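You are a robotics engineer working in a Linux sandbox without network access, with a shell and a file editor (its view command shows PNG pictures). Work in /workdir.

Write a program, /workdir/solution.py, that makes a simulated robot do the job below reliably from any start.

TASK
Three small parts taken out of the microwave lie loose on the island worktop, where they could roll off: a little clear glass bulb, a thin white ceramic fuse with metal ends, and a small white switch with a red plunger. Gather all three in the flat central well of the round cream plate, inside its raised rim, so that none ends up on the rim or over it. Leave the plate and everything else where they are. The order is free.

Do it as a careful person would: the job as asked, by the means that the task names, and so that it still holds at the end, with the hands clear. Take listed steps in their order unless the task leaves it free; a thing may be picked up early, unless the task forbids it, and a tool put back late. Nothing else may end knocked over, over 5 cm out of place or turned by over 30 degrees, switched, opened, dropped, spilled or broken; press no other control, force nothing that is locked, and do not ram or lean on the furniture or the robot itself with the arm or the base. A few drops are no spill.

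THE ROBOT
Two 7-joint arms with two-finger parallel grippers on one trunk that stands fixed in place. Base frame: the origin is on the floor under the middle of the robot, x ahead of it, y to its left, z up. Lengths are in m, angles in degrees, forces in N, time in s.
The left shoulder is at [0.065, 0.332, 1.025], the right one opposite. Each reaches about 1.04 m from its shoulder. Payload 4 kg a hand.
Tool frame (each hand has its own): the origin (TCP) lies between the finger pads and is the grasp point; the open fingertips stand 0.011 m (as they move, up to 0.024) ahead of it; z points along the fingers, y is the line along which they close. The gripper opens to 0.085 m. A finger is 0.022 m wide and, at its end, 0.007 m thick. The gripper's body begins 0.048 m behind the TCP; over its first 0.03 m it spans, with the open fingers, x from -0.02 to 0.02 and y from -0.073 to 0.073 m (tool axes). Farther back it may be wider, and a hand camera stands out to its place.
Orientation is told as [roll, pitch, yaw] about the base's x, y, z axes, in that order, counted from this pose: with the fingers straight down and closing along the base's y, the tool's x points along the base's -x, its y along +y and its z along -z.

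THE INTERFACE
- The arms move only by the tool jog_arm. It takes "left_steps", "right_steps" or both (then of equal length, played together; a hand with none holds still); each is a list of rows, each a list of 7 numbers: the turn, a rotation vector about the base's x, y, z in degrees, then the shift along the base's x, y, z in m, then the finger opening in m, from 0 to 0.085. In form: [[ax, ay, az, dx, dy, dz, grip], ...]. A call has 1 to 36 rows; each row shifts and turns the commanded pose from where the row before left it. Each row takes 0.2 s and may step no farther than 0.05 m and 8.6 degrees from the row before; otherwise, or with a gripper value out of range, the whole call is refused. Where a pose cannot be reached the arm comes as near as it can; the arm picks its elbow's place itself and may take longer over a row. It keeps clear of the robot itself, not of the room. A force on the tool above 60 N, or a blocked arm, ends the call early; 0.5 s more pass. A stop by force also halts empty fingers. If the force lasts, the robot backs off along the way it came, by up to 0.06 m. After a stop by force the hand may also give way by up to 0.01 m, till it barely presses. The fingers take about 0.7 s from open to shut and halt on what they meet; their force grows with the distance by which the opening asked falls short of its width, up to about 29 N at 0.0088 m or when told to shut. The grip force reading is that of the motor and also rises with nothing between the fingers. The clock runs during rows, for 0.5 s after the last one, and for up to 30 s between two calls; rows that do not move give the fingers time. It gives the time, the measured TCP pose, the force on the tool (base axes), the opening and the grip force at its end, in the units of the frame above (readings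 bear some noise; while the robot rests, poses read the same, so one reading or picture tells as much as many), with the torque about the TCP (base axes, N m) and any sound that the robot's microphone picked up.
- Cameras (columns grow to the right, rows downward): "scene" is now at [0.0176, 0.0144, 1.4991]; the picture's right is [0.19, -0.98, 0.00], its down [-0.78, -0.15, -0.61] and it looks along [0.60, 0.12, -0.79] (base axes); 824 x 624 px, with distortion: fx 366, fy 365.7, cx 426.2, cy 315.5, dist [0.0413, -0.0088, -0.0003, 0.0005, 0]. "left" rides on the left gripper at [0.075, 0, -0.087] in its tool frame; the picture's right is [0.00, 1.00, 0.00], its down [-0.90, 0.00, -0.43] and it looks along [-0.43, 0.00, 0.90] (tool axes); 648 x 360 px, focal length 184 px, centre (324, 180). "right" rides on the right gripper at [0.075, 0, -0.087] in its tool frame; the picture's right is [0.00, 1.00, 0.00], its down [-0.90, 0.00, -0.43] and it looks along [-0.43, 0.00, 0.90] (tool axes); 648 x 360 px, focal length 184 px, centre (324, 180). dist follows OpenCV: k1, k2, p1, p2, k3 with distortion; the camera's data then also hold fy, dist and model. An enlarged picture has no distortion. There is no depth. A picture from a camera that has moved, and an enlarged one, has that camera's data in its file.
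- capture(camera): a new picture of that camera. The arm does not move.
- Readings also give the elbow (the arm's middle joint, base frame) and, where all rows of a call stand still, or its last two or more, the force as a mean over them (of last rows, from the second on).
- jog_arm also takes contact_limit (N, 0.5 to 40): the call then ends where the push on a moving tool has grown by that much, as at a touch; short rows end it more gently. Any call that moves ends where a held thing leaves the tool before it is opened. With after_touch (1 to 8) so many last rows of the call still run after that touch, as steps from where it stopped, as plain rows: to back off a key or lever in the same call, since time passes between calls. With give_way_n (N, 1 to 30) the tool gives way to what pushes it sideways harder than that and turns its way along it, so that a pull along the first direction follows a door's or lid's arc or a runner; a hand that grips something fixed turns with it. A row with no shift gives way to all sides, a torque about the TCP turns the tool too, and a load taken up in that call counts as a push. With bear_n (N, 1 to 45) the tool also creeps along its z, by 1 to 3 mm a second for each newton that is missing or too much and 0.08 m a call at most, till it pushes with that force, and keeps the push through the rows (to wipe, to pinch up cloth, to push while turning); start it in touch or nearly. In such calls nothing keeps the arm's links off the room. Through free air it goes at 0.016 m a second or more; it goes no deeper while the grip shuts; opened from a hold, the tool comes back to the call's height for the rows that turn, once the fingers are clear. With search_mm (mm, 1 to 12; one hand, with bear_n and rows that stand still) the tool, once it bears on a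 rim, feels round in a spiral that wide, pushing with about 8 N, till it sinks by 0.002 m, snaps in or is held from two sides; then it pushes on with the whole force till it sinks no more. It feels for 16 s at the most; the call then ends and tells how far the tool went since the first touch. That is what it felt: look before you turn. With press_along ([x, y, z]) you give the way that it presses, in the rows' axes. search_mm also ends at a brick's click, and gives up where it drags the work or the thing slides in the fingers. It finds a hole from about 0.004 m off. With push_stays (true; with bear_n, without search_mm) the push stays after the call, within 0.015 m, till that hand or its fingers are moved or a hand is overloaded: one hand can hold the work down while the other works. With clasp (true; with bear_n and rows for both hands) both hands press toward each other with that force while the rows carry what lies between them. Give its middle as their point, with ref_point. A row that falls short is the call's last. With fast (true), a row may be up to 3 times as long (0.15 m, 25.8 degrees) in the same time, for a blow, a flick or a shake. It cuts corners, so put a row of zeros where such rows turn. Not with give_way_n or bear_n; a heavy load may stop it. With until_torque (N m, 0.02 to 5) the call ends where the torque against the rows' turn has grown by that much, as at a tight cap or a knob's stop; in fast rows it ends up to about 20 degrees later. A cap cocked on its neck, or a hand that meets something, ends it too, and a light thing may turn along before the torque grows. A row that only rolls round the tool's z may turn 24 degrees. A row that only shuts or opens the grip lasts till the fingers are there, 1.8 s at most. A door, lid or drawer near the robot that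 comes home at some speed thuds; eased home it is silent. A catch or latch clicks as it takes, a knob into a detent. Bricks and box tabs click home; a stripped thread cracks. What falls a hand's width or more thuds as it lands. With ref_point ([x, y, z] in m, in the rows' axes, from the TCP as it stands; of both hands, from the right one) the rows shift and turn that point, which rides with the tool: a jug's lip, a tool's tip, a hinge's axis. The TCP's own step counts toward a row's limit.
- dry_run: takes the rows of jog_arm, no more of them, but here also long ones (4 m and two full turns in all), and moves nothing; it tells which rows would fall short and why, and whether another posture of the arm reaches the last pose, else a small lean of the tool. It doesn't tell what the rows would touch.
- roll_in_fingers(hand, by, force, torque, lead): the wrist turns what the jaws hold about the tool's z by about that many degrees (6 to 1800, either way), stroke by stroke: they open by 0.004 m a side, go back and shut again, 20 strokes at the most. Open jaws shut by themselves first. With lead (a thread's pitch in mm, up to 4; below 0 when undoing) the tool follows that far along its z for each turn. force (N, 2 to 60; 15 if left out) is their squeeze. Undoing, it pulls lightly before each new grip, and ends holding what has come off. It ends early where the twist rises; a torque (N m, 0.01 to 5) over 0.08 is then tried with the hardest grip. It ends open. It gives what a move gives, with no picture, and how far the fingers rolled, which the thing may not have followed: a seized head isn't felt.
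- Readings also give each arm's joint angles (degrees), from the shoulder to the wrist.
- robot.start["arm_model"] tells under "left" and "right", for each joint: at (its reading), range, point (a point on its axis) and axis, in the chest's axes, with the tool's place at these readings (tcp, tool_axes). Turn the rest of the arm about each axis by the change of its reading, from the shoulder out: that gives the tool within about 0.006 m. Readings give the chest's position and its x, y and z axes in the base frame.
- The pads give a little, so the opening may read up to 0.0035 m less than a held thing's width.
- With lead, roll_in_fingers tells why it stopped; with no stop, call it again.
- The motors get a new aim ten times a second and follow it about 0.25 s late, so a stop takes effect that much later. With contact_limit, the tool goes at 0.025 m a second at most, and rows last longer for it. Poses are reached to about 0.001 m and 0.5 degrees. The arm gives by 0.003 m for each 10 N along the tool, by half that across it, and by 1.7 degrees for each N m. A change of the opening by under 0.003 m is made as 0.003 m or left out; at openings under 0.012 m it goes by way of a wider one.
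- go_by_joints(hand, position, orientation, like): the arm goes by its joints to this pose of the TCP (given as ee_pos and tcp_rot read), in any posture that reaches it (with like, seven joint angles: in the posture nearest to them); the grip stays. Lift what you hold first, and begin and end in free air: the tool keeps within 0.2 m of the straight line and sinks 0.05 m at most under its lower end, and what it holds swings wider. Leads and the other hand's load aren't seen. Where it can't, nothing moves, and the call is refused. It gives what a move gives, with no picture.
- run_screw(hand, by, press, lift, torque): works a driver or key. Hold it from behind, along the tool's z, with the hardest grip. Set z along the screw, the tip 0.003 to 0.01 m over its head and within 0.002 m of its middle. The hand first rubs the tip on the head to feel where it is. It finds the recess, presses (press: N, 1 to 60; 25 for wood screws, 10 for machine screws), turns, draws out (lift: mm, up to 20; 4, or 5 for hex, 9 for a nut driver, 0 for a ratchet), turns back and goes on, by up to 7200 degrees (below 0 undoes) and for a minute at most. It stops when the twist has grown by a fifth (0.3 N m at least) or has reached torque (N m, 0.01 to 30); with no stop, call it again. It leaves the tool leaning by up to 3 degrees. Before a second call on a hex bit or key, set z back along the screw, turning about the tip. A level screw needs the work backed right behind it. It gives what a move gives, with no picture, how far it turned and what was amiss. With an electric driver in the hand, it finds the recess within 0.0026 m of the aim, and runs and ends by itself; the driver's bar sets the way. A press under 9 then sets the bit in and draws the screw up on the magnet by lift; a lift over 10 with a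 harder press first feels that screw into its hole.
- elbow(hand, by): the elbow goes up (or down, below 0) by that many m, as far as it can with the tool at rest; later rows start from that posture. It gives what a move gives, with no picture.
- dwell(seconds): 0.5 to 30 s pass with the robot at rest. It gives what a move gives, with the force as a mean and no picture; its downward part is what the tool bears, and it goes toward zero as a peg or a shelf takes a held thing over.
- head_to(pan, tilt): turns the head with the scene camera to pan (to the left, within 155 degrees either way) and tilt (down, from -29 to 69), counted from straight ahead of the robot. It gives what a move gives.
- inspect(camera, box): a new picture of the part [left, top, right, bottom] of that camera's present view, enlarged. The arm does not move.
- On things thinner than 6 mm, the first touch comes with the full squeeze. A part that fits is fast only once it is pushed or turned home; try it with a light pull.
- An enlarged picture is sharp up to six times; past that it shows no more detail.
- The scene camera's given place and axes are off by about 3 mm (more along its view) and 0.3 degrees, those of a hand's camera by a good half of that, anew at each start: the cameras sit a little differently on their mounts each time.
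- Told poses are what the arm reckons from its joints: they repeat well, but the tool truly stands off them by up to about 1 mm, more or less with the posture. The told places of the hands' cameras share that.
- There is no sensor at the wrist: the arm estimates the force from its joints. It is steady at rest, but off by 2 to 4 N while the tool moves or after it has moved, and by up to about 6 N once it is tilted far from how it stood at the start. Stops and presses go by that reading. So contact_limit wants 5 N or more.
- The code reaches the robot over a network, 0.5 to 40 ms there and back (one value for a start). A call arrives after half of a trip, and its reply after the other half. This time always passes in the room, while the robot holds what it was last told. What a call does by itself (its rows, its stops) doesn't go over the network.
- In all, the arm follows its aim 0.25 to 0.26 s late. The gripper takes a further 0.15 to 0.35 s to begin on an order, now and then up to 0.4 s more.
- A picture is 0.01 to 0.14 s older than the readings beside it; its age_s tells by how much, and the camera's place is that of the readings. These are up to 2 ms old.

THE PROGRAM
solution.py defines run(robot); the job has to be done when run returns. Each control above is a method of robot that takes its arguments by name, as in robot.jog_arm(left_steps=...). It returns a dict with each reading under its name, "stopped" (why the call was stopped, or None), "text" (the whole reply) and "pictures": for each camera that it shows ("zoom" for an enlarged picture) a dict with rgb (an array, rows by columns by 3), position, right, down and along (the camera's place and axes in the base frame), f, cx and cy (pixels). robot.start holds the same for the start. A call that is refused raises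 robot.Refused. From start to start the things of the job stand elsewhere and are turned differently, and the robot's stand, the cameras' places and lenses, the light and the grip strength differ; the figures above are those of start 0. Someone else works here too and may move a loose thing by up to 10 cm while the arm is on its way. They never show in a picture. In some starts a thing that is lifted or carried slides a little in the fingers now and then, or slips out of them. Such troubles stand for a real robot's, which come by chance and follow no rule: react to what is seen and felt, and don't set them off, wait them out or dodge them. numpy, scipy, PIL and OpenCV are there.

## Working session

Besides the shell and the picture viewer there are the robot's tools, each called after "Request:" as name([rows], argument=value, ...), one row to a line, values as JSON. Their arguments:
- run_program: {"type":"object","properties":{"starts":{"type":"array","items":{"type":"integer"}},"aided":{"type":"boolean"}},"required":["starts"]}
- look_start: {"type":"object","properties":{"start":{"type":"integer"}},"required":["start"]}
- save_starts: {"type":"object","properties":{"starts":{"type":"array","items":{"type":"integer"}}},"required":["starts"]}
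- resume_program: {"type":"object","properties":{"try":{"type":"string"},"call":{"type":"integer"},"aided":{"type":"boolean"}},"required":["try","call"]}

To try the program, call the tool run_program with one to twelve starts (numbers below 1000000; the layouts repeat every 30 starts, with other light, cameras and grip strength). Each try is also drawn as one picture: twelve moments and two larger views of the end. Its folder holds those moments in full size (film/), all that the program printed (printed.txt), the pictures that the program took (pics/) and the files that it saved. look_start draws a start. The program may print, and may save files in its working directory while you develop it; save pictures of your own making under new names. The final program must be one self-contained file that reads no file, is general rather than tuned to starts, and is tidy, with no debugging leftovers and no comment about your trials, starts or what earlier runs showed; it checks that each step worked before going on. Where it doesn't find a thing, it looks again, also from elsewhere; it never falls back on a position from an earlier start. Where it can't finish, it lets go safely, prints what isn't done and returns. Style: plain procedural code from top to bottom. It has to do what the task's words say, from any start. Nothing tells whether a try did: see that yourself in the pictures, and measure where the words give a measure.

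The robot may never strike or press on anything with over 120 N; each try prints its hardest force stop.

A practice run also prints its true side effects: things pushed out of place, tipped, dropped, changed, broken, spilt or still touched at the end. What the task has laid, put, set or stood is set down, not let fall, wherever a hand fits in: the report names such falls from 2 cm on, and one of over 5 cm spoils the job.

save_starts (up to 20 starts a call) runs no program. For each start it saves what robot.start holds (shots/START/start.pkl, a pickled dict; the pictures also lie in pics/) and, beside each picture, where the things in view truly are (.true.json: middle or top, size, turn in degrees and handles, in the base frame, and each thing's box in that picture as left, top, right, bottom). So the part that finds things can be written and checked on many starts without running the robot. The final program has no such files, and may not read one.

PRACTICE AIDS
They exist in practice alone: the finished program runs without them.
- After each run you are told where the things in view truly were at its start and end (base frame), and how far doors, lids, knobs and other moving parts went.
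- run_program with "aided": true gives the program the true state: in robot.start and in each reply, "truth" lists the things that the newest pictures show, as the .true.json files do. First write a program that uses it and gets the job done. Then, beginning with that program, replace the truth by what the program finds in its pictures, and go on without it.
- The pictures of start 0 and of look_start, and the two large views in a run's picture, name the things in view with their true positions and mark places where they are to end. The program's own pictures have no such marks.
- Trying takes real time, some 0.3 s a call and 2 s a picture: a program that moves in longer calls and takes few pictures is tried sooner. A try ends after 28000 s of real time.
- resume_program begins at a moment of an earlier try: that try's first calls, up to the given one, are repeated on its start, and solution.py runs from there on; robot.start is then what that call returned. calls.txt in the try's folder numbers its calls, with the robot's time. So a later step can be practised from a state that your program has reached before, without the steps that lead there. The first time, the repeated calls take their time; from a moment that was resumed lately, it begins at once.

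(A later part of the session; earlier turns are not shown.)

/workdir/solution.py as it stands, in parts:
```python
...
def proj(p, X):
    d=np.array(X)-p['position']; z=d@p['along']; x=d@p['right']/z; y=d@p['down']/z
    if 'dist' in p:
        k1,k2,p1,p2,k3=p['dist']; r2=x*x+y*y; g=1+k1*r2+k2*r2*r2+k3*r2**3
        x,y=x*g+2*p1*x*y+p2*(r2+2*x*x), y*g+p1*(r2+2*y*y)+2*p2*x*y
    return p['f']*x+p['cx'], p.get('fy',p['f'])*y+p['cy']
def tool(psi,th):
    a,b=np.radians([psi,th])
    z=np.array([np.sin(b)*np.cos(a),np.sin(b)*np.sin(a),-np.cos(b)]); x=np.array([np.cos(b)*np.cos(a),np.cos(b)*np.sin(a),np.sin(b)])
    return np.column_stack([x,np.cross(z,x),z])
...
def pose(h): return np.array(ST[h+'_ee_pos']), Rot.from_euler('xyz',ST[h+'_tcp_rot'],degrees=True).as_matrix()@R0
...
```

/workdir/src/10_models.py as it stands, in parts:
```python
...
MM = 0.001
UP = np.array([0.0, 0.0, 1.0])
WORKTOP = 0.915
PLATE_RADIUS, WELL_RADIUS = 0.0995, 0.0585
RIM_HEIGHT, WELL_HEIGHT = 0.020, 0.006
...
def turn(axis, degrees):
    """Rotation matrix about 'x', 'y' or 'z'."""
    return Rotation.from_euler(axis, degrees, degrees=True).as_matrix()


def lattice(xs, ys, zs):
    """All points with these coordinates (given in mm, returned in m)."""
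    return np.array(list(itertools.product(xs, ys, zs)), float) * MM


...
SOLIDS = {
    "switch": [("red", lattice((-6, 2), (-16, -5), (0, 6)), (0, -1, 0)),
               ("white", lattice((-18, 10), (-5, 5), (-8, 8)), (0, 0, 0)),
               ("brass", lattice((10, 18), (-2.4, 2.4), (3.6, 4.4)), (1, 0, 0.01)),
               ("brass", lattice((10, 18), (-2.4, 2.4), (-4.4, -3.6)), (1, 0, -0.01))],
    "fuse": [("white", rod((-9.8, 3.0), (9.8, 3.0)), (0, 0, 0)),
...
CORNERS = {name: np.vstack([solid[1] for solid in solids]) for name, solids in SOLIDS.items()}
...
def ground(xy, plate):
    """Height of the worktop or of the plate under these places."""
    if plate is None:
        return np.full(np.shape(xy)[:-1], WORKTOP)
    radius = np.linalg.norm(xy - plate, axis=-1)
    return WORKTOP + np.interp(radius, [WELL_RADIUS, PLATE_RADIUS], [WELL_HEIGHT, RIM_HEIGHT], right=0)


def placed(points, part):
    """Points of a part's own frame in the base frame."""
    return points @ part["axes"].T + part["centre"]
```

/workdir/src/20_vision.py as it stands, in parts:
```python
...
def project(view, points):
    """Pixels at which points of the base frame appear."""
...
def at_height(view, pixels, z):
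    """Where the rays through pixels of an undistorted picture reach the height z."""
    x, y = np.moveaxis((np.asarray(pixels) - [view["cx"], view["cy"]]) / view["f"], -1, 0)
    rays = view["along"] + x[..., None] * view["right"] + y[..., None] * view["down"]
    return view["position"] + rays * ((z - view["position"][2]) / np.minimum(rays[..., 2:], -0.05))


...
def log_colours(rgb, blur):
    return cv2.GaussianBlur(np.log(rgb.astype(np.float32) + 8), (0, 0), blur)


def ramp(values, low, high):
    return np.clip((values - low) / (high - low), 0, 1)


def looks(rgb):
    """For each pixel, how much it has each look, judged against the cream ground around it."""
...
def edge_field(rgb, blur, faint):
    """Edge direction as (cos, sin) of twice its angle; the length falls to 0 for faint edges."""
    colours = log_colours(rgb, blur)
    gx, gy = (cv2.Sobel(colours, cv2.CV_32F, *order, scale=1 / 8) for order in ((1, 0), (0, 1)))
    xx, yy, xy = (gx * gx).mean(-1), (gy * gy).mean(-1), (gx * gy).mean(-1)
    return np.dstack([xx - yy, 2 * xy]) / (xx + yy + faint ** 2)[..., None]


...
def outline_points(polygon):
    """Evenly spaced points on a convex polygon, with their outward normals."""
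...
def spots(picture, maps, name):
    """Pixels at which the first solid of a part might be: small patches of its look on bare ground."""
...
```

```bash
cd /workdir; cat > src/30_survey.py <<'E'
def find_part(pictures, name, plate, near=None, within=np.inf):
    """The best sight of a part in these pictures, or None."""
    best = {"score": SURE}
    for picture in pictures:
        if "looks" not in picture:
            picture["looks"] = looks(picture["rgb"])
        for pixel in spots(picture, picture["looks"], name):
            if near is None or np.linalg.norm(at_height(picture, pixel, near[2]) - near) < within:
                best = max(best, fit(picture, name, pixel, plate), key=lambda part: part["score"])
    return best if "name" in best else None


# ---------------------------------------------------------------- finding the plate and the clutter

def level_grid(low, high, pitch, z):
    """A grid of points at one height; its rows follow x and its columns y."""
    x, y = np.meshgrid(np.arange(low[0], high[0], pitch), np.arange(low[1], high[1], pitch), indexing="ij")
    return np.dstack([x, y, np.full_like(x, z)])


def from_above(pictures, images, grid):
    """Images that belong to the pictures, joined on a level grid, and where the grid was seen."""
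    joined = np.zeros(grid.shape[:2] + images[0].shape[2:], images[0].dtype)
    inset = np.zeros(grid.shape[:2])
    for picture, image in zip(pictures, images):
        pixels = project(picture, grid).astype(np.float32)
        margin = np.minimum(pixels, np.array(image.shape[1::-1]) - 1 - pixels).min(-1)
        better = margin > inset
        joined[better] = cv2.remap(image, pixels[..., 0], pixels[..., 1], cv2.INTER_LINEAR)[better]
        inset[better] = margin[better]
    return joined, inset > 0


def find_plate(pictures, low, high):
    """The middle of the plate, by the circle of its rim, or None."""
    pitch = 1.25 * MM
    grid = level_grid(low, high, pitch, WORKTOP + RIM_HEIGHT)
    rgb, seen = from_above(pictures, [cv2.GaussianBlur(p["rgb"], (0, 0), 0.8) for p in pictures], grid)
    edges = edge_field(rgb, 0.8, 0.012) * ndimage.binary_erosion(seen, iterations=4)[..., None]
    half = int(PLATE_RADIUS / pitch) + 5
    rows, columns = np.mgrid[-half:half + 1, -half:half + 1]
    radius, angle = np.hypot(rows, columns) * pitch, np.arctan2(rows, columns)
    ring = np.exp(-0.5 * ((radius - PLATE_RADIUS) / (1.2 * MM)) ** 2)
    score = sum(cv2.filter2D(edges[..., i], -1, ring * wave(2 * angle) / ring.sum(), borderType=cv2.BORDER_CONSTANT)
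                for i, wave in enumerate((np.cos, np.sin)))
    best = np.unravel_index(np.argmax(score), score.shape)
    note("plate score %.2f, other %.2f" % (score[best], score[np.linalg.norm(grid - grid[best], axis=-1) > 0.02].max()))  # DEV
    return grid[best][:2] if score[best] > 0.25 else None


def upright_columns(places, heights):
    """Points that fill upright columns standing on the worktop."""
    return np.vstack([np.column_stack([places, WORKTOP + heights - drop])[heights > drop]
                      for drop in np.arange(0, 0.06, 5 * MM)])


def find_clutter(pictures, low, high, plate, parts):
    """Points filling the other things on the worktop, each taken to be about as tall as it is wide."""
    pitch = 2.5 * MM
    grid = level_grid(low, high, pitch, WORKTOP)
    bare, seen = from_above(pictures, [cv2.blur(p["looks"]["bare"], (5, 5)) for p in pictures], grid)
    taken = ((bare < 0.4) & seen).astype(np.uint8)
    for points in [plate_points(plate)] + [placed(CORNERS[name], part) for name, part in parts.items()]:
        behind = at_height(pictures[0], project(pictures[0], points), WORKTOP)
        cells = (np.vstack([points, behind])[:, :2] - low)[:, ::-1] / pitch
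        hull = cv2.convexHull(np.rint(cells).astype(np.int32))
        cv2.fillConvexPoly(taken, hull, 0)
        cv2.polylines(taken, [hull], True, 0, 4)
    patches, _ = ndimage.label(cv2.morphologyEx(taken, cv2.MORPH_CLOSE, np.ones((3, 3))))
    sizes = np.bincount(patches.ravel())
    sizes[np.append(patches[:3], 0)] = 0  # what joins the near border lies below the worktop's edge
    taken = ndimage.binary_fill_holes(sizes[patches] >= 10)
    widths = 2 * pitch * ndimage.maximum_filter(ndimage.distance_transform_edt(taken), 13)
    return upright_columns(grid[taken][:, :2], np.minimum(widths[taken], 0.035))


def plate_points(plate):
    """Points on the plate's rim, from the well outward."""
    angles = np.radians(np.arange(0, 360, 2.5))
    places = np.vstack([plate + radius * np.column_stack([np.cos(angles), np.sin(angles)])
                        for radius in np.linspace(WELL_RADIUS + 6 * MM, PLATE_RADIUS - 0.1 * MM, 9)])
    return np.column_stack([places, ground(places, plate)])


def body_points(part):
    """Points all over a part."""
    pairs = [(a + (b - a) * share) for _, corners, _ in SOLIDS[part["name"]]
             for a, b in itertools.combinations(corners[::len(corners) // 12 + 1], 2) for share in (0, 0.33, 0.67, 1)]
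    return placed(np.unique(np.round(np.array(pairs) / (2 * MM)), axis=0) * 2 * MM, part)


def obstacles(scene, name):
    """Everything that the hand must keep clear of while it handles this part."""
    others = [body_points(part) for other, part in scene["parts"].items() if other != name]
    return cKDTree(np.vstack([scene["clutter"], plate_points(scene["plate"])] + others))


def room_in_well(part, plate):
    """How far a part stays inside the edge of the well; below 0 it is on the rim or outside."""
    return WELL_RADIUS - np.linalg.norm(placed(CORNERS[part["name"]], part)[:, :2] - plate, axis=1).max()


E
cat > src/40_plan.py <<'E'
# ---------------------------------------------------------------- planning grips and places

SHOULDERS = {"left": np.array([0.063, 0.332, 1.025]), "right": np.array([0.063, -0.332, 1.025])}
WRIST_TO_TCP, LONGEST_REACH = 0.31, 0.725
PAD_HALF_WIDTH, PAD_THICKNESS = 0.011, 0.007

# Each grip is (kind, closing axis, width, points that the pads should cover, cost).
GRIPS = {
    "switch": [("ends", (1, 0, 0), 0.036, lattice([0], (-2, 0, 2), (-4, 0, 4)), 0.0),
               ("beside the plunger", (0, 1, 0), 0.010, lattice(range(-17, 10, 2), [0], range(-7, 8, 2)), 0.5),
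               ("sides", (0, 0, 1), 0.016, lattice(range(-16, 10, 4), (-4, 0, 4), [0]), 0.0)],
    "fuse": [("sides", (0, 1, 0), 0.0063, lattice(range(-9, 10), [0], [0]), 0.0),
             ("ends", (1, 0, 0), 0.032, lattice([0], (-1, 0, 1), (-1, 0, 1)), 0.8)],
    "bulb": [("sides", (0, 1, 0), 0.022, lattice(range(-6, 15, 2), [0], [0]), 0.0)],
}
PLUNGER = lattice(np.linspace(-6, 2, 5), [0], np.linspace(0, 6, 4))
PLUNGER_GAP = 2.5 * MM

# Where each part should come to lie, from the middle of the plate.  The tall bulb goes last.
SLOTS = {"switch": (0.020, 0.018), "fuse": (-0.026, 0.012), "bulb": (0.0, -0.028)}


def tool_axes(heading, tilt):
    """The tool with its fingers tilted from straight down toward a heading, the camera on top."""
    return turn("z", heading) @ turn("y", -tilt) @ np.diag([1.0, -1.0, -1.0])


def wrap(degrees):
    return (degrees + 180) % 360 - 180


def bearing(hand, point):
    x, y, _ = point - SHOULDERS[hand]
    return np.degrees(np.arctan2(y, x))


def tip_reach(opening):
    """How far the fingertips stand ahead of the TCP; they swing on parallel links."""
    return np.sqrt(0.0571 ** 2 - (opening / 2 - 0.0049) ** 2) - 0.0322


def hand_points(opening):
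    """Points on the fingers and the gripper's body, in the tool frame."""
    points = []
    for back in (0, 0.005, 0.01, 0.016, 0.024, 0.034, 0.045, 0.06, 0.08, 0.1):
        outer = min(0.073, opening / 2 + PAD_THICKNESS + 0.7 * max(0, back - 0.01))
        half = np.interp(back, [0.012, 0.016, 0.06, 0.08, 0.1], [PAD_HALF_WIDTH, 0.014, 0.02, 0.02, 0.04])
        points += [(x, side * y, tip_reach(opening) - back) for x in (-half, 0, half) for side in (-1, 1)
                   for y in np.linspace(opening / 2, outer, 3)]
    return np.array(points)


def reach_cost(hand, position, heading, tilt):
    """The strain of working at a pose and just above it; infinite out of reach."""
    wrist = position + 0.045 * UP - WRIST_TO_TCP * tool_axes(heading, tilt)[:, 2]
    distance = np.linalg.norm(wrist - SHOULDERS[hand])
    twist = abs(wrap(heading - bearing(hand, position)))
    if not 0.36 < distance < LONGEST_REACH or twist > 110:
        return np.inf
    return 10 * max(0, distance - 0.68) + 0.003 * twist


def crowding(tree, points):
    """A cost that rises from 0 as the points come nearer than 14 mm to an obstacle."""
    gap = tree.query(points, distance_upper_bound=0.02)[0].min()
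    return 5 * ramp(gap, 0.014, 0.0) ** 2


def seat_pads(part, grip, axes):
    """Where the middle of the pads' front edge should be on the part, and how good that hold is."""
    kind, _, _, contacts, _ = grip
    across, ahead = np.meshgrid(np.arange(-28, 28.1, 0.5) * MM, np.arange(-12, 22.1, 0.5) * MM)

    def depths(points):
        x, _, z = (points @ part["axes"].T @ axes).T
        return np.minimum(PAD_HALF_WIDTH - np.abs(x - across[..., None]), ahead[..., None] - z)

    foot = placed(CORNERS[part["name"]], part)[:, 2].min()
    lowest = part["centre"][2] + (across - PAD_HALF_WIDTH) * axes[2, 0] + ahead * axes[2, 2]
    allowed = lowest > foot + {"fuse": 0.0, "switch": 2 * MM, "bulb": 4 * MM}[part["name"]]
    if kind == "beside the plunger":
        allowed &= depths(PLUNGER).max(-1) < -PLUNGER_GAP
    depth = depths(contacts)
    hold = 0.5 * ramp(depth.max(-1), 0, 6 * MM) + 0.5 * ramp(depth, 0, 6 * MM).mean(-1)
    best = np.unravel_index(np.argmax(np.where(allowed, hold - 0.1 * np.abs(across), -1)), hold.shape)
    return part["centre"] + across[best] * axes[:, 0] + ahead[best] * axes[:, 2], hold[best] * allowed[best]


def grip_headings(part, axis):
    """The headings at which the fingers close along this axis of the part."""
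    if part["name"] == "bulb" and part["rest"] == 0:
        return range(-120, 121, 15)
    x, y, z = part["axes"] @ axis
    return [wrap(np.degrees(np.arctan2(y, x)) + side) for side in (-90, 90)] if abs(z) < 0.4 else []


def choose_grip(name, scene, failures, present=None):
    """The best way to take a part so that it can be set in the well at the same tilt, or None."""
    part, tree = scene["parts"][name], obstacles(scene, name)
    slot = np.append(scene["plate"] + SLOTS[name], part["centre"][2] + WELL_HEIGHT)
    best = {"cost": np.inf}
    for grip, tilt in itertools.product(GRIPS[name], range(0, 66, 5)):
        kind, axis, width, _, cost = grip
        opening = width + 0.014
        for heading in grip_headings(part, axis):
            axes = tool_axes(heading, tilt)
            front, hold = seat_pads(part, grip, axes)
            position = front - tip_reach(width) * axes[:, 2]
            if hold < 0.12:
                continue
            shared = cost - 2 * hold + 0.012 * tilt + crowding(tree, hand_points(opening) @ axes.T + position)
            for hand in [present["hand"]] if present else SHOULDERS:
                outward = bearing(hand, slot)
                offset = turn("z", outward - heading) @ (position - part["centre"])
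                total = (shared + reach_cost(hand, position, heading, tilt)
                         + reach_cost(hand, slot + offset + 0.01 * tool_axes(outward, 0)[:, 0], outward, tilt)
                         + 0.7 * failures.count((name, kind, hand)))
                if present:
                    total += 0.01 * (abs(wrap(heading - present["heading"])) + abs(tilt - present["tilt"]))
                if total < best["cost"]:
                    best = {"cost": total, "hand": hand, "kind": kind, "width": width, "opening": opening,
                            "position": position, "heading": heading, "tilt": tilt, "hold": hold}
    return best if "hand" in best else None


def choose_place(held, grip, scene):
    """The TCP position and heading that set the held part in the well with most room, or None."""
    name, tree = held["name"], obstacles(scene, held["name"])
    corners, body = placed(CORNERS[name], held), body_points(held)
    points = np.vstack([hand_points(grip["width"] + 0.009), body])
    best = (np.inf, None, None)
    outward = bearing(grip["hand"], np.append(scene["plate"], WORKTOP))
    for heading in outward + np.arange(-75, 76, 15):
        axes = tool_axes(heading, grip["tilt"])
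        middle = axes @ held["centre"]
        for x, y, _ in lattice(range(-36, 37, 6), range(-36, 37, 6), [0]):
            room = WELL_RADIUS - np.hypot(*((corners @ axes.T - middle)[:, :2] + [x, y]).T).max()
            position = np.append(scene["plate"] + [x, y] - middle[:2],
                                 WORKTOP + WELL_HEIGHT - (corners @ axes[2]).min())
            cost = 5 * ramp(room, 0.016, 0.0) ** 2 + 20 * np.linalg.norm(np.subtract(SLOTS[name], [x, y]))
            if room > 4 * MM and cost < best[0]:
                cost += reach_cost(grip["hand"], position, heading, grip["tilt"])
                cost += crowding(tree, points @ axes.T + position)
                if cost < best[0]:
                    best = (cost, position, heading)
    return best[1:] if np.isfinite(best[0]) else None


def choose_route(held, grip, start, goal, heading, scene):
    """Waypoints (position, heading) for a low carry that keeps clear of everything known."""
    tree = obstacles(scene, held["name"])
    points = np.vstack([hand_points(grip["width"]), body_points(held)])
    foot = (placed(CORNERS[held["name"]], held) @ tool_axes(0, grip["tilt"])[2]).min()
    aside = np.cross(UP, goal - start) / (np.linalg.norm(goal - start) + 1e-6)
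    halfway = grip["heading"] + wrap(heading - grip["heading"]) / 2
    routes = []
    for height, swerve in itertools.product((0.034, 0.044, 0.075), (0, 0.04, -0.04, 0.08, -0.08)):
        first, last = (np.append(end[:2], WORKTOP + height - foot) for end in (start, goal))
        route = [(first, grip["heading"]), ((first + last) / 2 + swerve * aside, halfway), (last, heading)]
        swept = [points @ tool_axes(a[1] + share * wrap(b[1] - a[1]), grip["tilt"]).T + a[0] + share * (b[0] - a[0])
                 for a, b in zip(route, route[1:]) for share in np.linspace(0, 1, 20)]
        cost = crowding(tree, np.vstack(swept)) + 20 * height + 4 * abs(swerve) - 2 * swerve * aside[0]
        if swerve:
            cost += reach_cost(grip["hand"], route[1][0] - height * UP, halfway, grip["tilt"])
        routes.append((cost, route))
    return min(routes, key=lambda entry: entry[0])[1]


E
cat > src/50_act.py <<'E'
# ---------------------------------------------------------------- moving

DOWN_AXES = np.diag([-1.0, 1.0, -1.0])
LOOKING_OPENING = 0.07


def call(job, control, **arguments):
    """Use one of the robot's controls and keep its readings."""
    reply = getattr(job["robot"], control)(**arguments)
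    job["readings"].update(reply)
    return reply


def measured_pose(job, hand):
    angles = Rotation.from_euler("xyz", job["readings"][hand + "_tcp_rot"], degrees=True)
    return np.array(job["readings"][hand + "_ee_pos"]), angles.as_matrix() @ DOWN_AXES


def turn_between(start, end):
    return Rotation.from_matrix(end @ start.T).as_rotvec(degrees=True)


def lean_of(axes):
    """Heading and tilt of the tool."""
    return np.degrees(np.arctan2(axes[0, 1], -axes[1, 1])), np.degrees(np.arctan2(axes[2, 0], -axes[2, 2]))


def move(job, hand, position, heading, tilt, opening, speed=0.15, touch=None):
    """Go straight to a pose.  Tells "there", "touched" (with touch, a force in N) or "stopped"."""
    here, axes = measured_pose(job, hand)
    aim = job["aims"].pop(hand, None)
    if aim and np.linalg.norm(aim[0] - here) < 1.2 * MM and np.linalg.norm(turn_between(aim[1], axes)) < 0.8:
        here, axes = aim
    heading_now, tilt_now = lean_of(axes)
    swing, lean = wrap(heading - heading_now), tilt - tilt_now
    length = max(np.linalg.norm(position - here) / (0.2 * speed), np.hypot(swing, lean) / 5, 0.5)
    if touch:
        shares = np.linspace(0, 1, int(np.ceil(length)) + 1)[1:]
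    else:
        shares = (1 - np.cos(np.linspace(0, np.pi, int(np.ceil(length)) + 2)[1:])) / 2
    rows = []
    for share, step in zip(shares, np.diff(shares, prepend=0)):
        following = tool_axes(heading_now + share * swing, tilt_now + share * lean)
        rows.append([*turn_between(axes, following), *(step * (position - here)), opening])
        axes = following
    guard = {"contact_limit": touch} if touch else {}
    for first in range(0, len(rows), 36):
        reply = call(job, "jog_arm", **{hand + "_steps": np.array(rows[first:first + 36]).tolist()}, **guard)
        note("  move", hand, np.round(position, 4), "%.0f %.0f" % (heading, tilt), "err", np.round((measured_pose(job, hand)[0] - position) * 1000, 1), "J", np.round(reply[hand + "_joint angles"]), "F", reply[hand + "_contact_force"], "w", reply[hand + "_opening"], reply[hand + "_grip_force"], "t", reply["clock"], reply["stopped"], [k for k in reply if "reach" in k or "sound" in k or "heard" in k])  # DEV
        if reply["stopped"]:
            return "touched" if touch and "force on the tool" in reply["stopped"] else "stopped"
    here, reached = measured_pose(job, hand)
    if np.linalg.norm(here - position) > 4 * MM or np.linalg.norm(turn_between(reached, axes)) > 2.5:
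        return "stopped"
    job["aims"][hand] = (position, axes)
    return "there"


def shift(job, hand, offset, opening, speed=0.08, touch=None):
    """Move the tool by an offset without turning it."""
    position, axes = job["aims"].get(hand) or measured_pose(job, hand)
    return move(job, hand, position + offset, *lean_of(axes), opening, speed, touch)


def set_fingers(job, hand, opening):
    """Open or shut the fingers, wait for them and tell the opening that they reach."""
    reply = call(job, "jog_arm", **{hand + "_steps": [[0, 0, 0, 0, 0, 0, opening]] * 4})
    note("  fingers", opening, reply[hand + "_opening"], reply[hand + "_grip_force"], reply[hand + "_contact_force"], reply["stopped"])  # DEV
    return reply[hand + "_opening"]


def inward(hand, point):
    """The level direction from a point toward the shoulder."""
    return -tool_axes(bearing(hand, point), 0)[:, 0]


def park(job, hand):
    """Raise an empty hand and take it out of the head camera's view, with the elbow up."""
    side = 1 if hand == "left" else -1
    spot, heading = np.array([0.35, 0.6 * side, 1.17]), 43 * side
    position, _ = measured_pose(job, hand)
    opening = float(np.clip(job["readings"][hand + "_opening"], 0, 0.085))
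    if np.linalg.norm(position - spot) < 0.01:
        return
    if position[2] < 1.11:
        shift(job, hand, (1.13 - position[2]) * (UP + 0.7 * inward(hand, position)), opening, 0.15)
    try:
        angles = Rotation.from_matrix(tool_axes(heading, 0) @ DOWN_AXES).as_euler("xyz", degrees=True)
        job["aims"].pop(hand, None)
        call(job, "go_by_joints", hand=hand, position=spot.tolist(), orientation=angles.tolist(),
             like=[-43, 12, 0, 70, 0, 98, 0])
    except job["robot"].Refused:
        note("go_by_joints refused")  # DEV
        move(job, hand, spot, heading, 0, opening)


# ---------------------------------------------------------------- looking

def enlarge(job, camera, overview, points):
    """An enlarged picture that shows these points, or None if they are out of view."""
    pixels = project(overview, points)
    size = overview["rgb"].shape[1::-1]
    low, high = np.clip(pixels.min(0), 0, size), np.clip(pixels.max(0), 0, size)
    if min(high - low) < 20:
        return None
    return call(job, "inspect", camera=camera, box=[int(v) for v in (*low, *high)])["pictures"]["zoom"]


def survey(job, wide):
    """Look over the worktop with the head camera: the plate, the parts in sight and the clutter."""
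    low, high = np.array([[0.42, -0.62], [1.16, 0.8]] if wide else [[0.46, -0.36], [1.1, 0.6]])
    call(job, "head_to", pan=4 if wide else 7, tilt=45 if wide else 42)
    overview = call(job, "capture", camera="scene")["pictures"]["scene"]
    counts, overlap = np.array([3, 6] if wide else [2, 4]), 0.06
    tile = (high - low + (counts - 1) * overlap) / counts
    pictures = []
    for index in itertools.product(*map(range, counts)):
        x, y = low + index * (tile - overlap)
        corners = list(itertools.product((x, x + tile[0]), (y, y + tile[1]), (WORKTOP, WORKTOP + 0.03)))
        pictures.append(enlarge(job, "scene", overview, corners))
    pictures = [picture for picture in pictures if picture]
    plate = find_plate(pictures, low, high)
    if plate is None:
        return None
    parts = {name: find_part(pictures, name, plate) for name in SLOTS}
    parts = {name: part for name, part in parts.items() if part}
    scene = {"plate": plate, "parts": parts, "clutter": find_clutter(pictures, low, high, plate, parts)}
    note("survey plate", versus(job, "plate", plate), *["\n     " + versus(job, n, p) for n, p in parts.items()])  # DEV
    return scene


def fingertip_offset(job, hand, picture):
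    """How far the hand camera sits from its told place, judged by where the fingertips show."""
    position, axes = measured_pose(job, hand)
    opening = job["readings"][hand + "_opening"]
    light = log_colours(picture["rgb"], 0.8).mean(-1)
    shifts = np.stack(np.meshgrid(np.arange(-22, 22.1, 0.5), np.arange(-22, 22.1, 0.5)), -1).reshape(-1, 1, 2)
    found = []
    for side in (-1, 1):
        pad = np.array([(x, side * (opening / 2 + y), tip_reach(opening) - z) for x in (-PAD_HALF_WIDTH, PAD_HALF_WIDTH)
                        for y in (0, PAD_THICKNESS) for z in (0, 0.03)]) @ axes.T + position
        scale = (pad[4] - picture["position"]) @ picture["along"] / picture["f"]
        points, normals = outline_points(cv2.convexHull(project(picture, pad).astype(np.float32))[:, 0])
        tip = points[:, 1] < points[:, 1].min() + 4 * MM / scale
        outside, inside = (ndimage.map_coordinates(light, (points[tip] + step * normals[tip] + shifts).T[::-1], order=1)
                           for step in (1.2, -1.2))
        contrast = np.tanh((outside - inside) / 0.8).mean(0)
        note("    tip", side, np.round(shifts[contrast.argmax(), 0] * scale * 1000, 2), "%.2f" % contrast.max())  # DEV
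        if contrast.max() < 0.25:
            return None
        found.append(shifts[contrast.argmax(), 0] * scale)
    return -np.mean(found, axis=0) if np.abs(found[0] - found[1]).max() < 2.5 * MM else None


def trued(job, hand, picture):
    """A hand camera's picture with the camera's place corrected."""
    right, down = job["camera offsets"][hand]
    return dict(picture, position=picture["position"] + right * picture["right"] + down * picture["down"])


def look_closely(job, hand, part, plate):
    """Measure a part with the hand camera from where the hand stands; None if it is not there."""
    overview = call(job, "capture", camera=hand)["pictures"][hand]
    position, axes = measured_pose(job, hand)
    tips = lattice([11], (-50, 50), [16]) @ axes.T + position
    around = part["centre"] + lattice((-30, 30), (-30, 30), (-10, 20))
    picture = enlarge(job, hand, overview, np.vstack([tips, around]))
    offset = fingertip_offset(job, hand, picture)
    if offset is not None:
        job["camera offsets"][hand] = offset
    seen = find_part([trued(job, hand, picture)], part["name"], plate)
    note("close look", versus(job, part["name"], seen))  # DEV
    return seen


# ---------------------------------------------------------------- handling one part

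def standoff(grip, distance):
    return grip["position"] - distance * tool_axes(grip["heading"], grip["tilt"])[:, 2]


def approach(job, name, scene):
    """Bring a hand just in front of a part, measured from there.  Gives the grip, or None."""
    grip = choose_grip(name, scene, job["failures"])
    if grip is None:
        return None
    hand = grip["hand"]
    above = standoff(grip, 0.05) + 0.07 * (UP + inward(hand, grip["position"]))
    outcome = move(job, hand, above, grip["heading"], grip["tilt"], LOOKING_OPENING, 0.15)
    for _ in range(4):
        note("grip", {k: np.round(v, 4).tolist() if not isinstance(v, str) else v for k, v in grip.items()})  # DEV
        if outcome == "there":
            outcome = move(job, hand, standoff(grip, 0.05), grip["heading"], grip["tilt"], LOOKING_OPENING, 0.08)
        if outcome != "there":
            job["failures"].append((name, grip["kind"], hand))
            return None
        seen = look_closely(job, hand, scene["parts"][name], scene["plate"])
        if seen is None:
            return None
        error = (seen["centre"] - scene["parts"][name]["centre"]) * [1, 1, 0]
        if np.linalg.norm(error) < 0.016:  # the head camera's error, which the neighbours share
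            scene["plate"], scene["clutter"] = scene["plate"] + error[:2], scene["clutter"] + error
            scene["parts"] = {other: dict(p, centre=p["centre"] + error) for other, p in scene["parts"].items()}
        scene["parts"][name] = seen
        former, grip = grip, choose_grip(name, scene, job["failures"], grip)
        if grip is None:
            return None
        change = np.linalg.norm(grip["position"] - former["position"])
        swing = abs(wrap(grip["heading"] - former["heading"])) + abs(grip["tilt"] - former["tilt"])
        if change < 4 * MM and swing < 6:
            return grip
        if change > 0.02 or swing > 20:
            shift(job, hand, 0.04 * UP + 0.02 * inward(hand, grip["position"]), LOOKING_OPENING)
    return None


def holds(job, grip):
    """Whether the fingers stand as far apart as the part is wide."""
    return -0.0042 < job["readings"][grip["hand"] + "_opening"] - grip["width"] < 0.003


def squeeze(grip):
    return max(0.0, grip["width"] - 0.007)


def take(job, part, grip):
    """Close the fingers on a part.  Gives its pose in the tool frame, or None."""
    hand, lean = grip["hand"], (grip["heading"], grip["tilt"])
    set_fingers(job, hand, grip["opening"])
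    outcome = move(job, hand, standoff(grip, 0.035), *lean, grip["opening"], 0.05)
    if outcome == "there" and part["name"] == "fuse":
        outcome = move(job, hand, grip["position"] + 3 * MM * UP, *lean, grip["opening"], 0.02, touch=8)
        if outcome == "there" and shift(job, hand, -7 * MM * UP, grip["opening"], 0.004, touch=5) == "stopped":
            outcome = "stopped"
    elif outcome == "there":
        outcome = move(job, hand, grip["position"], *lean, grip["opening"], 0.02, touch=8)
    if outcome == "there":
        peek(job, hand)  # DEV
        set_fingers(job, hand, squeeze(grip))
        if holds(job, grip):
            position, axes = measured_pose(job, hand)
            position[2] = grip["position"][2]
            peek(job, hand)  # DEV
            return dict(part, centre=(part["centre"] - position) @ axes, axes=axes.T @ part["axes"])
    job["failures"].append((part["name"], grip["kind"], hand))
    let_go(job, grip)
    return None


def let_go(job, grip):
    """Open the fingers a little and draw them back along their length."""
    hand, opening = grip["hand"], grip["width"] + 0.009
    opening = max(opening, min(job["readings"][hand + "_opening"], 0.085))
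    set_fingers(job, hand, opening)
    _, axes = measured_pose(job, hand)
    shift(job, hand, 1.5 * MM * UP, opening, 0.02)
    shift(job, hand, -0.055 * axes[:, 2], opening, 0.05)


def carry(job, held, grip, scene):
    """Carry the held part to just above its place in the well.  Gives the place, or None."""
    hand = grip["hand"]
    for _ in range(4):
        place = choose_place(held, grip, scene)
        if place is None:
            return None
        position, axes = measured_pose(job, hand)
        for point, heading in choose_route(held, dict(grip, heading=lean_of(axes)[0]), position, *place, scene):
            if move(job, hand, point, heading, grip["tilt"], squeeze(grip), 0.09) != "there" or not holds(job, grip):
                return None
        picture = trued(job, hand, call(job, "capture", camera=hand)["pictures"][hand])
        plate = find_plate([picture], scene["plate"] - 0.24, scene["plate"] + 0.24)
        note("plate from hand", versus(job, "plate", plate))  # DEV
        peek(job, hand)  # DEV
        if plate is None:
            return None
        error = np.append(plate - scene["plate"], 0)
        for name, part in scene["parts"].items():
            if room_in_well(part, scene["plate"]) > 0:
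                scene["parts"][name] = dict(part, centre=part["centre"] + error)
        scene["plate"] = plate
        if np.linalg.norm(error) < 0.016:
            return place[0] + error, place[1]
    return None


def lower(job, grip, lowest):
    """Lower the held part until it rests on something."""
    hand, heights = grip["hand"], []
    for speed, z in ((0.02, lowest + 6 * MM), (0.004, lowest - 4 * MM), (0.004, lowest - 4 * MM)):
        position, _ = measured_pose(job, hand)
        if position[2] > z:
            outcome = shift(job, hand, (z - position[2]) * UP, squeeze(grip), speed, touch=5)
            if outcome == "stopped" or outcome == "touched" and measured_pose(job, hand)[0][2] < lowest + 1.5 * MM:
                return


def transfer(job, name, scene):
    """One go at taking a part and setting it in the well.  The hand ends empty."""
    grip = approach(job, name, scene)
    held = grip and take(job, scene["parts"][name], grip)
    if not held:
        return
    place = carry(job, held, grip, scene)
    if place:
        position, heading = place
        here, _ = measured_pose(job, grip["hand"])
        move(job, grip["hand"], np.append(position[:2], here[2]), heading, grip["tilt"], squeeze(grip), 0.05)
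    if holds(job, grip):
        lower(job, grip, place[0][2] if place else grip["position"][2])
    peek(job, grip["hand"])  # DEV
    let_go(job, grip)
    peek(job, grip["hand"])  # DEV


def run(robot):
    job = {"robot": robot, "readings": dict(robot.start), "aims": {}, "failures": [],
           "camera offsets": {hand: np.zeros(2) for hand in SHOULDERS}}
    for _ in range(10):
        for hand in SHOULDERS:
            park(job, hand)
        scene = survey(job, False)
        left = [name for name in SLOTS
                if name in scene["parts"] and room_in_well(scene["parts"][name], scene["plate"]) < 3 * MM]
        if not left:
            break
        transfer(job, left[0], scene)
    verdict(job)  # DEV
E
sed -i 's/^RIM_HEIGHT, WELL_HEIGHT = .*/&\nSURE = 0.55  # the least score at which a part counts as seen/' src/10_models.py
cat > src/90_dev.py <<'E'


TRUE = {"bulb": "oven bulb", "fuse": "ceramic fuse", "switch": "white door switch", "plate": "side plate"}
LOG = []
def note(*a):
    LOG.append(" ".join(map(str, a))); open("log.txt", "w").write("\n".join(LOG) + "\n")
def truth(job, name):
    for t in job["readings"].get("truth") or []:
        if t["name"] == TRUE[name]: return t
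def versus(job, name, part):
    t = truth(job, name)
    if part is None: return f"{name} NOT SEEN (true {t})"
    c = part if name == "plate" else part["centre"]
    s = f"{name} {np.round(c, 4)}"
    if name != "plate": s += " yaw %.0f rest %d score %.2f " % (part["yaw"], part["rest"], part["score"]) + " ".join("%s%.2f" % (k[:2], v) for k, v in sorted(part["match"].items()))
    if t:
        tc = np.array(t.get("centre", t.get("top"))); m = 180 if name == "fuse" else 360
        s += f" ERR {np.round((c - tc[:len(c)]) * 1000, 1)} tilt {t.get('tilt')}"
        if name in ("fuse", "switch"): s += " dyaw %.0f" % ((part["yaw"] - t["yaw"] + m / 2) % m - m / 2)
    return s
def peek(job, hand):
    if "truth" not in job["readings"]: return
    r = call(job, "inspect", camera=hand, box=[216, 160, 432, 280])
    p, a = measured_pose(job, hand)
    note("  peek", [(n, t["centre"], np.round((t["centre"] - p) @ a * 1000, 1).tolist(), t["yaw"], t["tilt"]) for n in SLOTS for t in [truth(job, n)] if t and np.linalg.norm(t["centre"] - p) < 0.08])
def verdict(job):
    note("END t", job["readings"]["clock"], "failures", job["failures"])
_call = call
def call(job, control, **arguments):
    reply = _call(job, control, **arguments)
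    for k, p in reply.get("pictures", {}).items():
        import json
        open("shots.jsonl", "a").write(json.dumps({"cam": arguments.get("camera"), "kind": k, "f": p["f"], "cx": p["cx"], "cy": p["cy"], "position": list(p["position"]), "truth": reply.get("truth"),
            "r": {q: v for q, v in job["readings"].items() if q.endswith(("ee_pos", "tcp_rot", "opening"))}}) + "\n")
    return reply
E
cat > build.sh <<'E'
#!/bin/bash
cd /workdir
if [ "$1" = final ]; then cat src/[1-8]*.py | grep -v '# DEV$' > solution.py; else cat src/*.py > solution.py; fi
python3 -m py_compile solution.py
E
chmod +x build.sh; ./build.sh
```

```text
(no output)
```

Request:
run_program(starts=[3,25], aided=true)

```text
start 3: the program ran to its end; ended at 223 s after 144 calls; force stops 0; side effects: none; picture: runs/008_start3/film.png
truly, at the start (base frame, m): oven bulb middle [0.912, -0.058, 0.941], turned -143.0 degrees; side plate top [0.618, -0.017, 0.921], turned -89.0 degrees; ceramic fuse middle [0.553, 0.252, 0.918], turned -151.0 degrees; white door switch middle [0.58, 0.207, 0.923], turned -147.0 degrees; side plate middle [0.618, -0.017, 0.925], turned -89.0 degrees; white door switch plunger middle [0.576, 0.217, 0.926], slid to -0.0 (shut 0.0, open 0.01)
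truly, at the end (base frame, m): oven bulb middle [0.619, -0.046, 0.947], turned -129.0 degrees; side plate top [0.618, -0.017, 0.921], turned -89.0 degrees; ceramic fuse middle [0.588, -0.018, 0.924], turned 103.0 degrees; white door switch middle [0.63, -0.005, 0.929], turned -122.0 degrees
truly, parts that move: white door switch plunger slides from 0 (shut) to 10 (open) mm: -0 at the start, -0 to -0 on the way, -0 at the end; multimeter dial turns from -60 (shut) to 60 (open) degrees: -60 at the start, -60 to -60 on the way, -60 at the end; centre left drawer slides from 0 (shut) to 420 (open) mm: 0 at the start, 0 to 0 on the way, 0 at the end; centre right drawer slides from 0 (shut) to 420 (open) mm: 0 at the start, 0 to 0 on the way, 0 at the end; outer right drawer slides from 0 (shut) to 420 (open) mm: 0 at the start, 0 to 0 on the way, 0 at the end

start 25: the program ran to its end; ended at 230 s after 151 calls; force stops 0; side effects: none; picture: runs/008_start25/film.png
truly, at the start (base frame, m): oven bulb middle [0.97, -0.118, 0.941], turned 55.0 degrees; side plate top [0.786, -0.016, 0.921], turned -100.0 degrees; ceramic fuse middle [0.798, 0.132, 0.918], turned 141.0 degrees; white door switch middle [0.942, 0.418, 0.923], turned 19.0 degrees
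truly, at the end (base frame, m): oven bulb middle [0.788, -0.043, 0.947], turned 64.0 degrees; side plate top [0.786, -0.016, 0.921], turned -100.0 degrees; ceramic fuse middle [0.757, -0.01, 0.924], turned 124.0 degrees; white door switch middle [0.804, 0.004, 0.929], turned -26.0 degrees
truly, parts that move: white door switch plunger slides from 0 (shut) to 10 (open) mm: -0 at the start, -0 to -0 on the way, -0 at the end; multimeter dial turns from -60 (shut) to 60 (open) degrees: -60 at the start, -60 to -60 on the way, -60 at the end; centre left drawer slides from 0 (shut) to 420 (open) mm: 0 at the start, 0 to 0 on the way, 0 at the end; outer right drawer slides from 0 (shut) to 420 (open) mm: 0 at the start, 0 to 0 on the way, 0 at the end; centre right drawer slides from 0 (shut) to 420 (open) mm: 0 at the start, 0 to 0 on the way, 0 at the end
```

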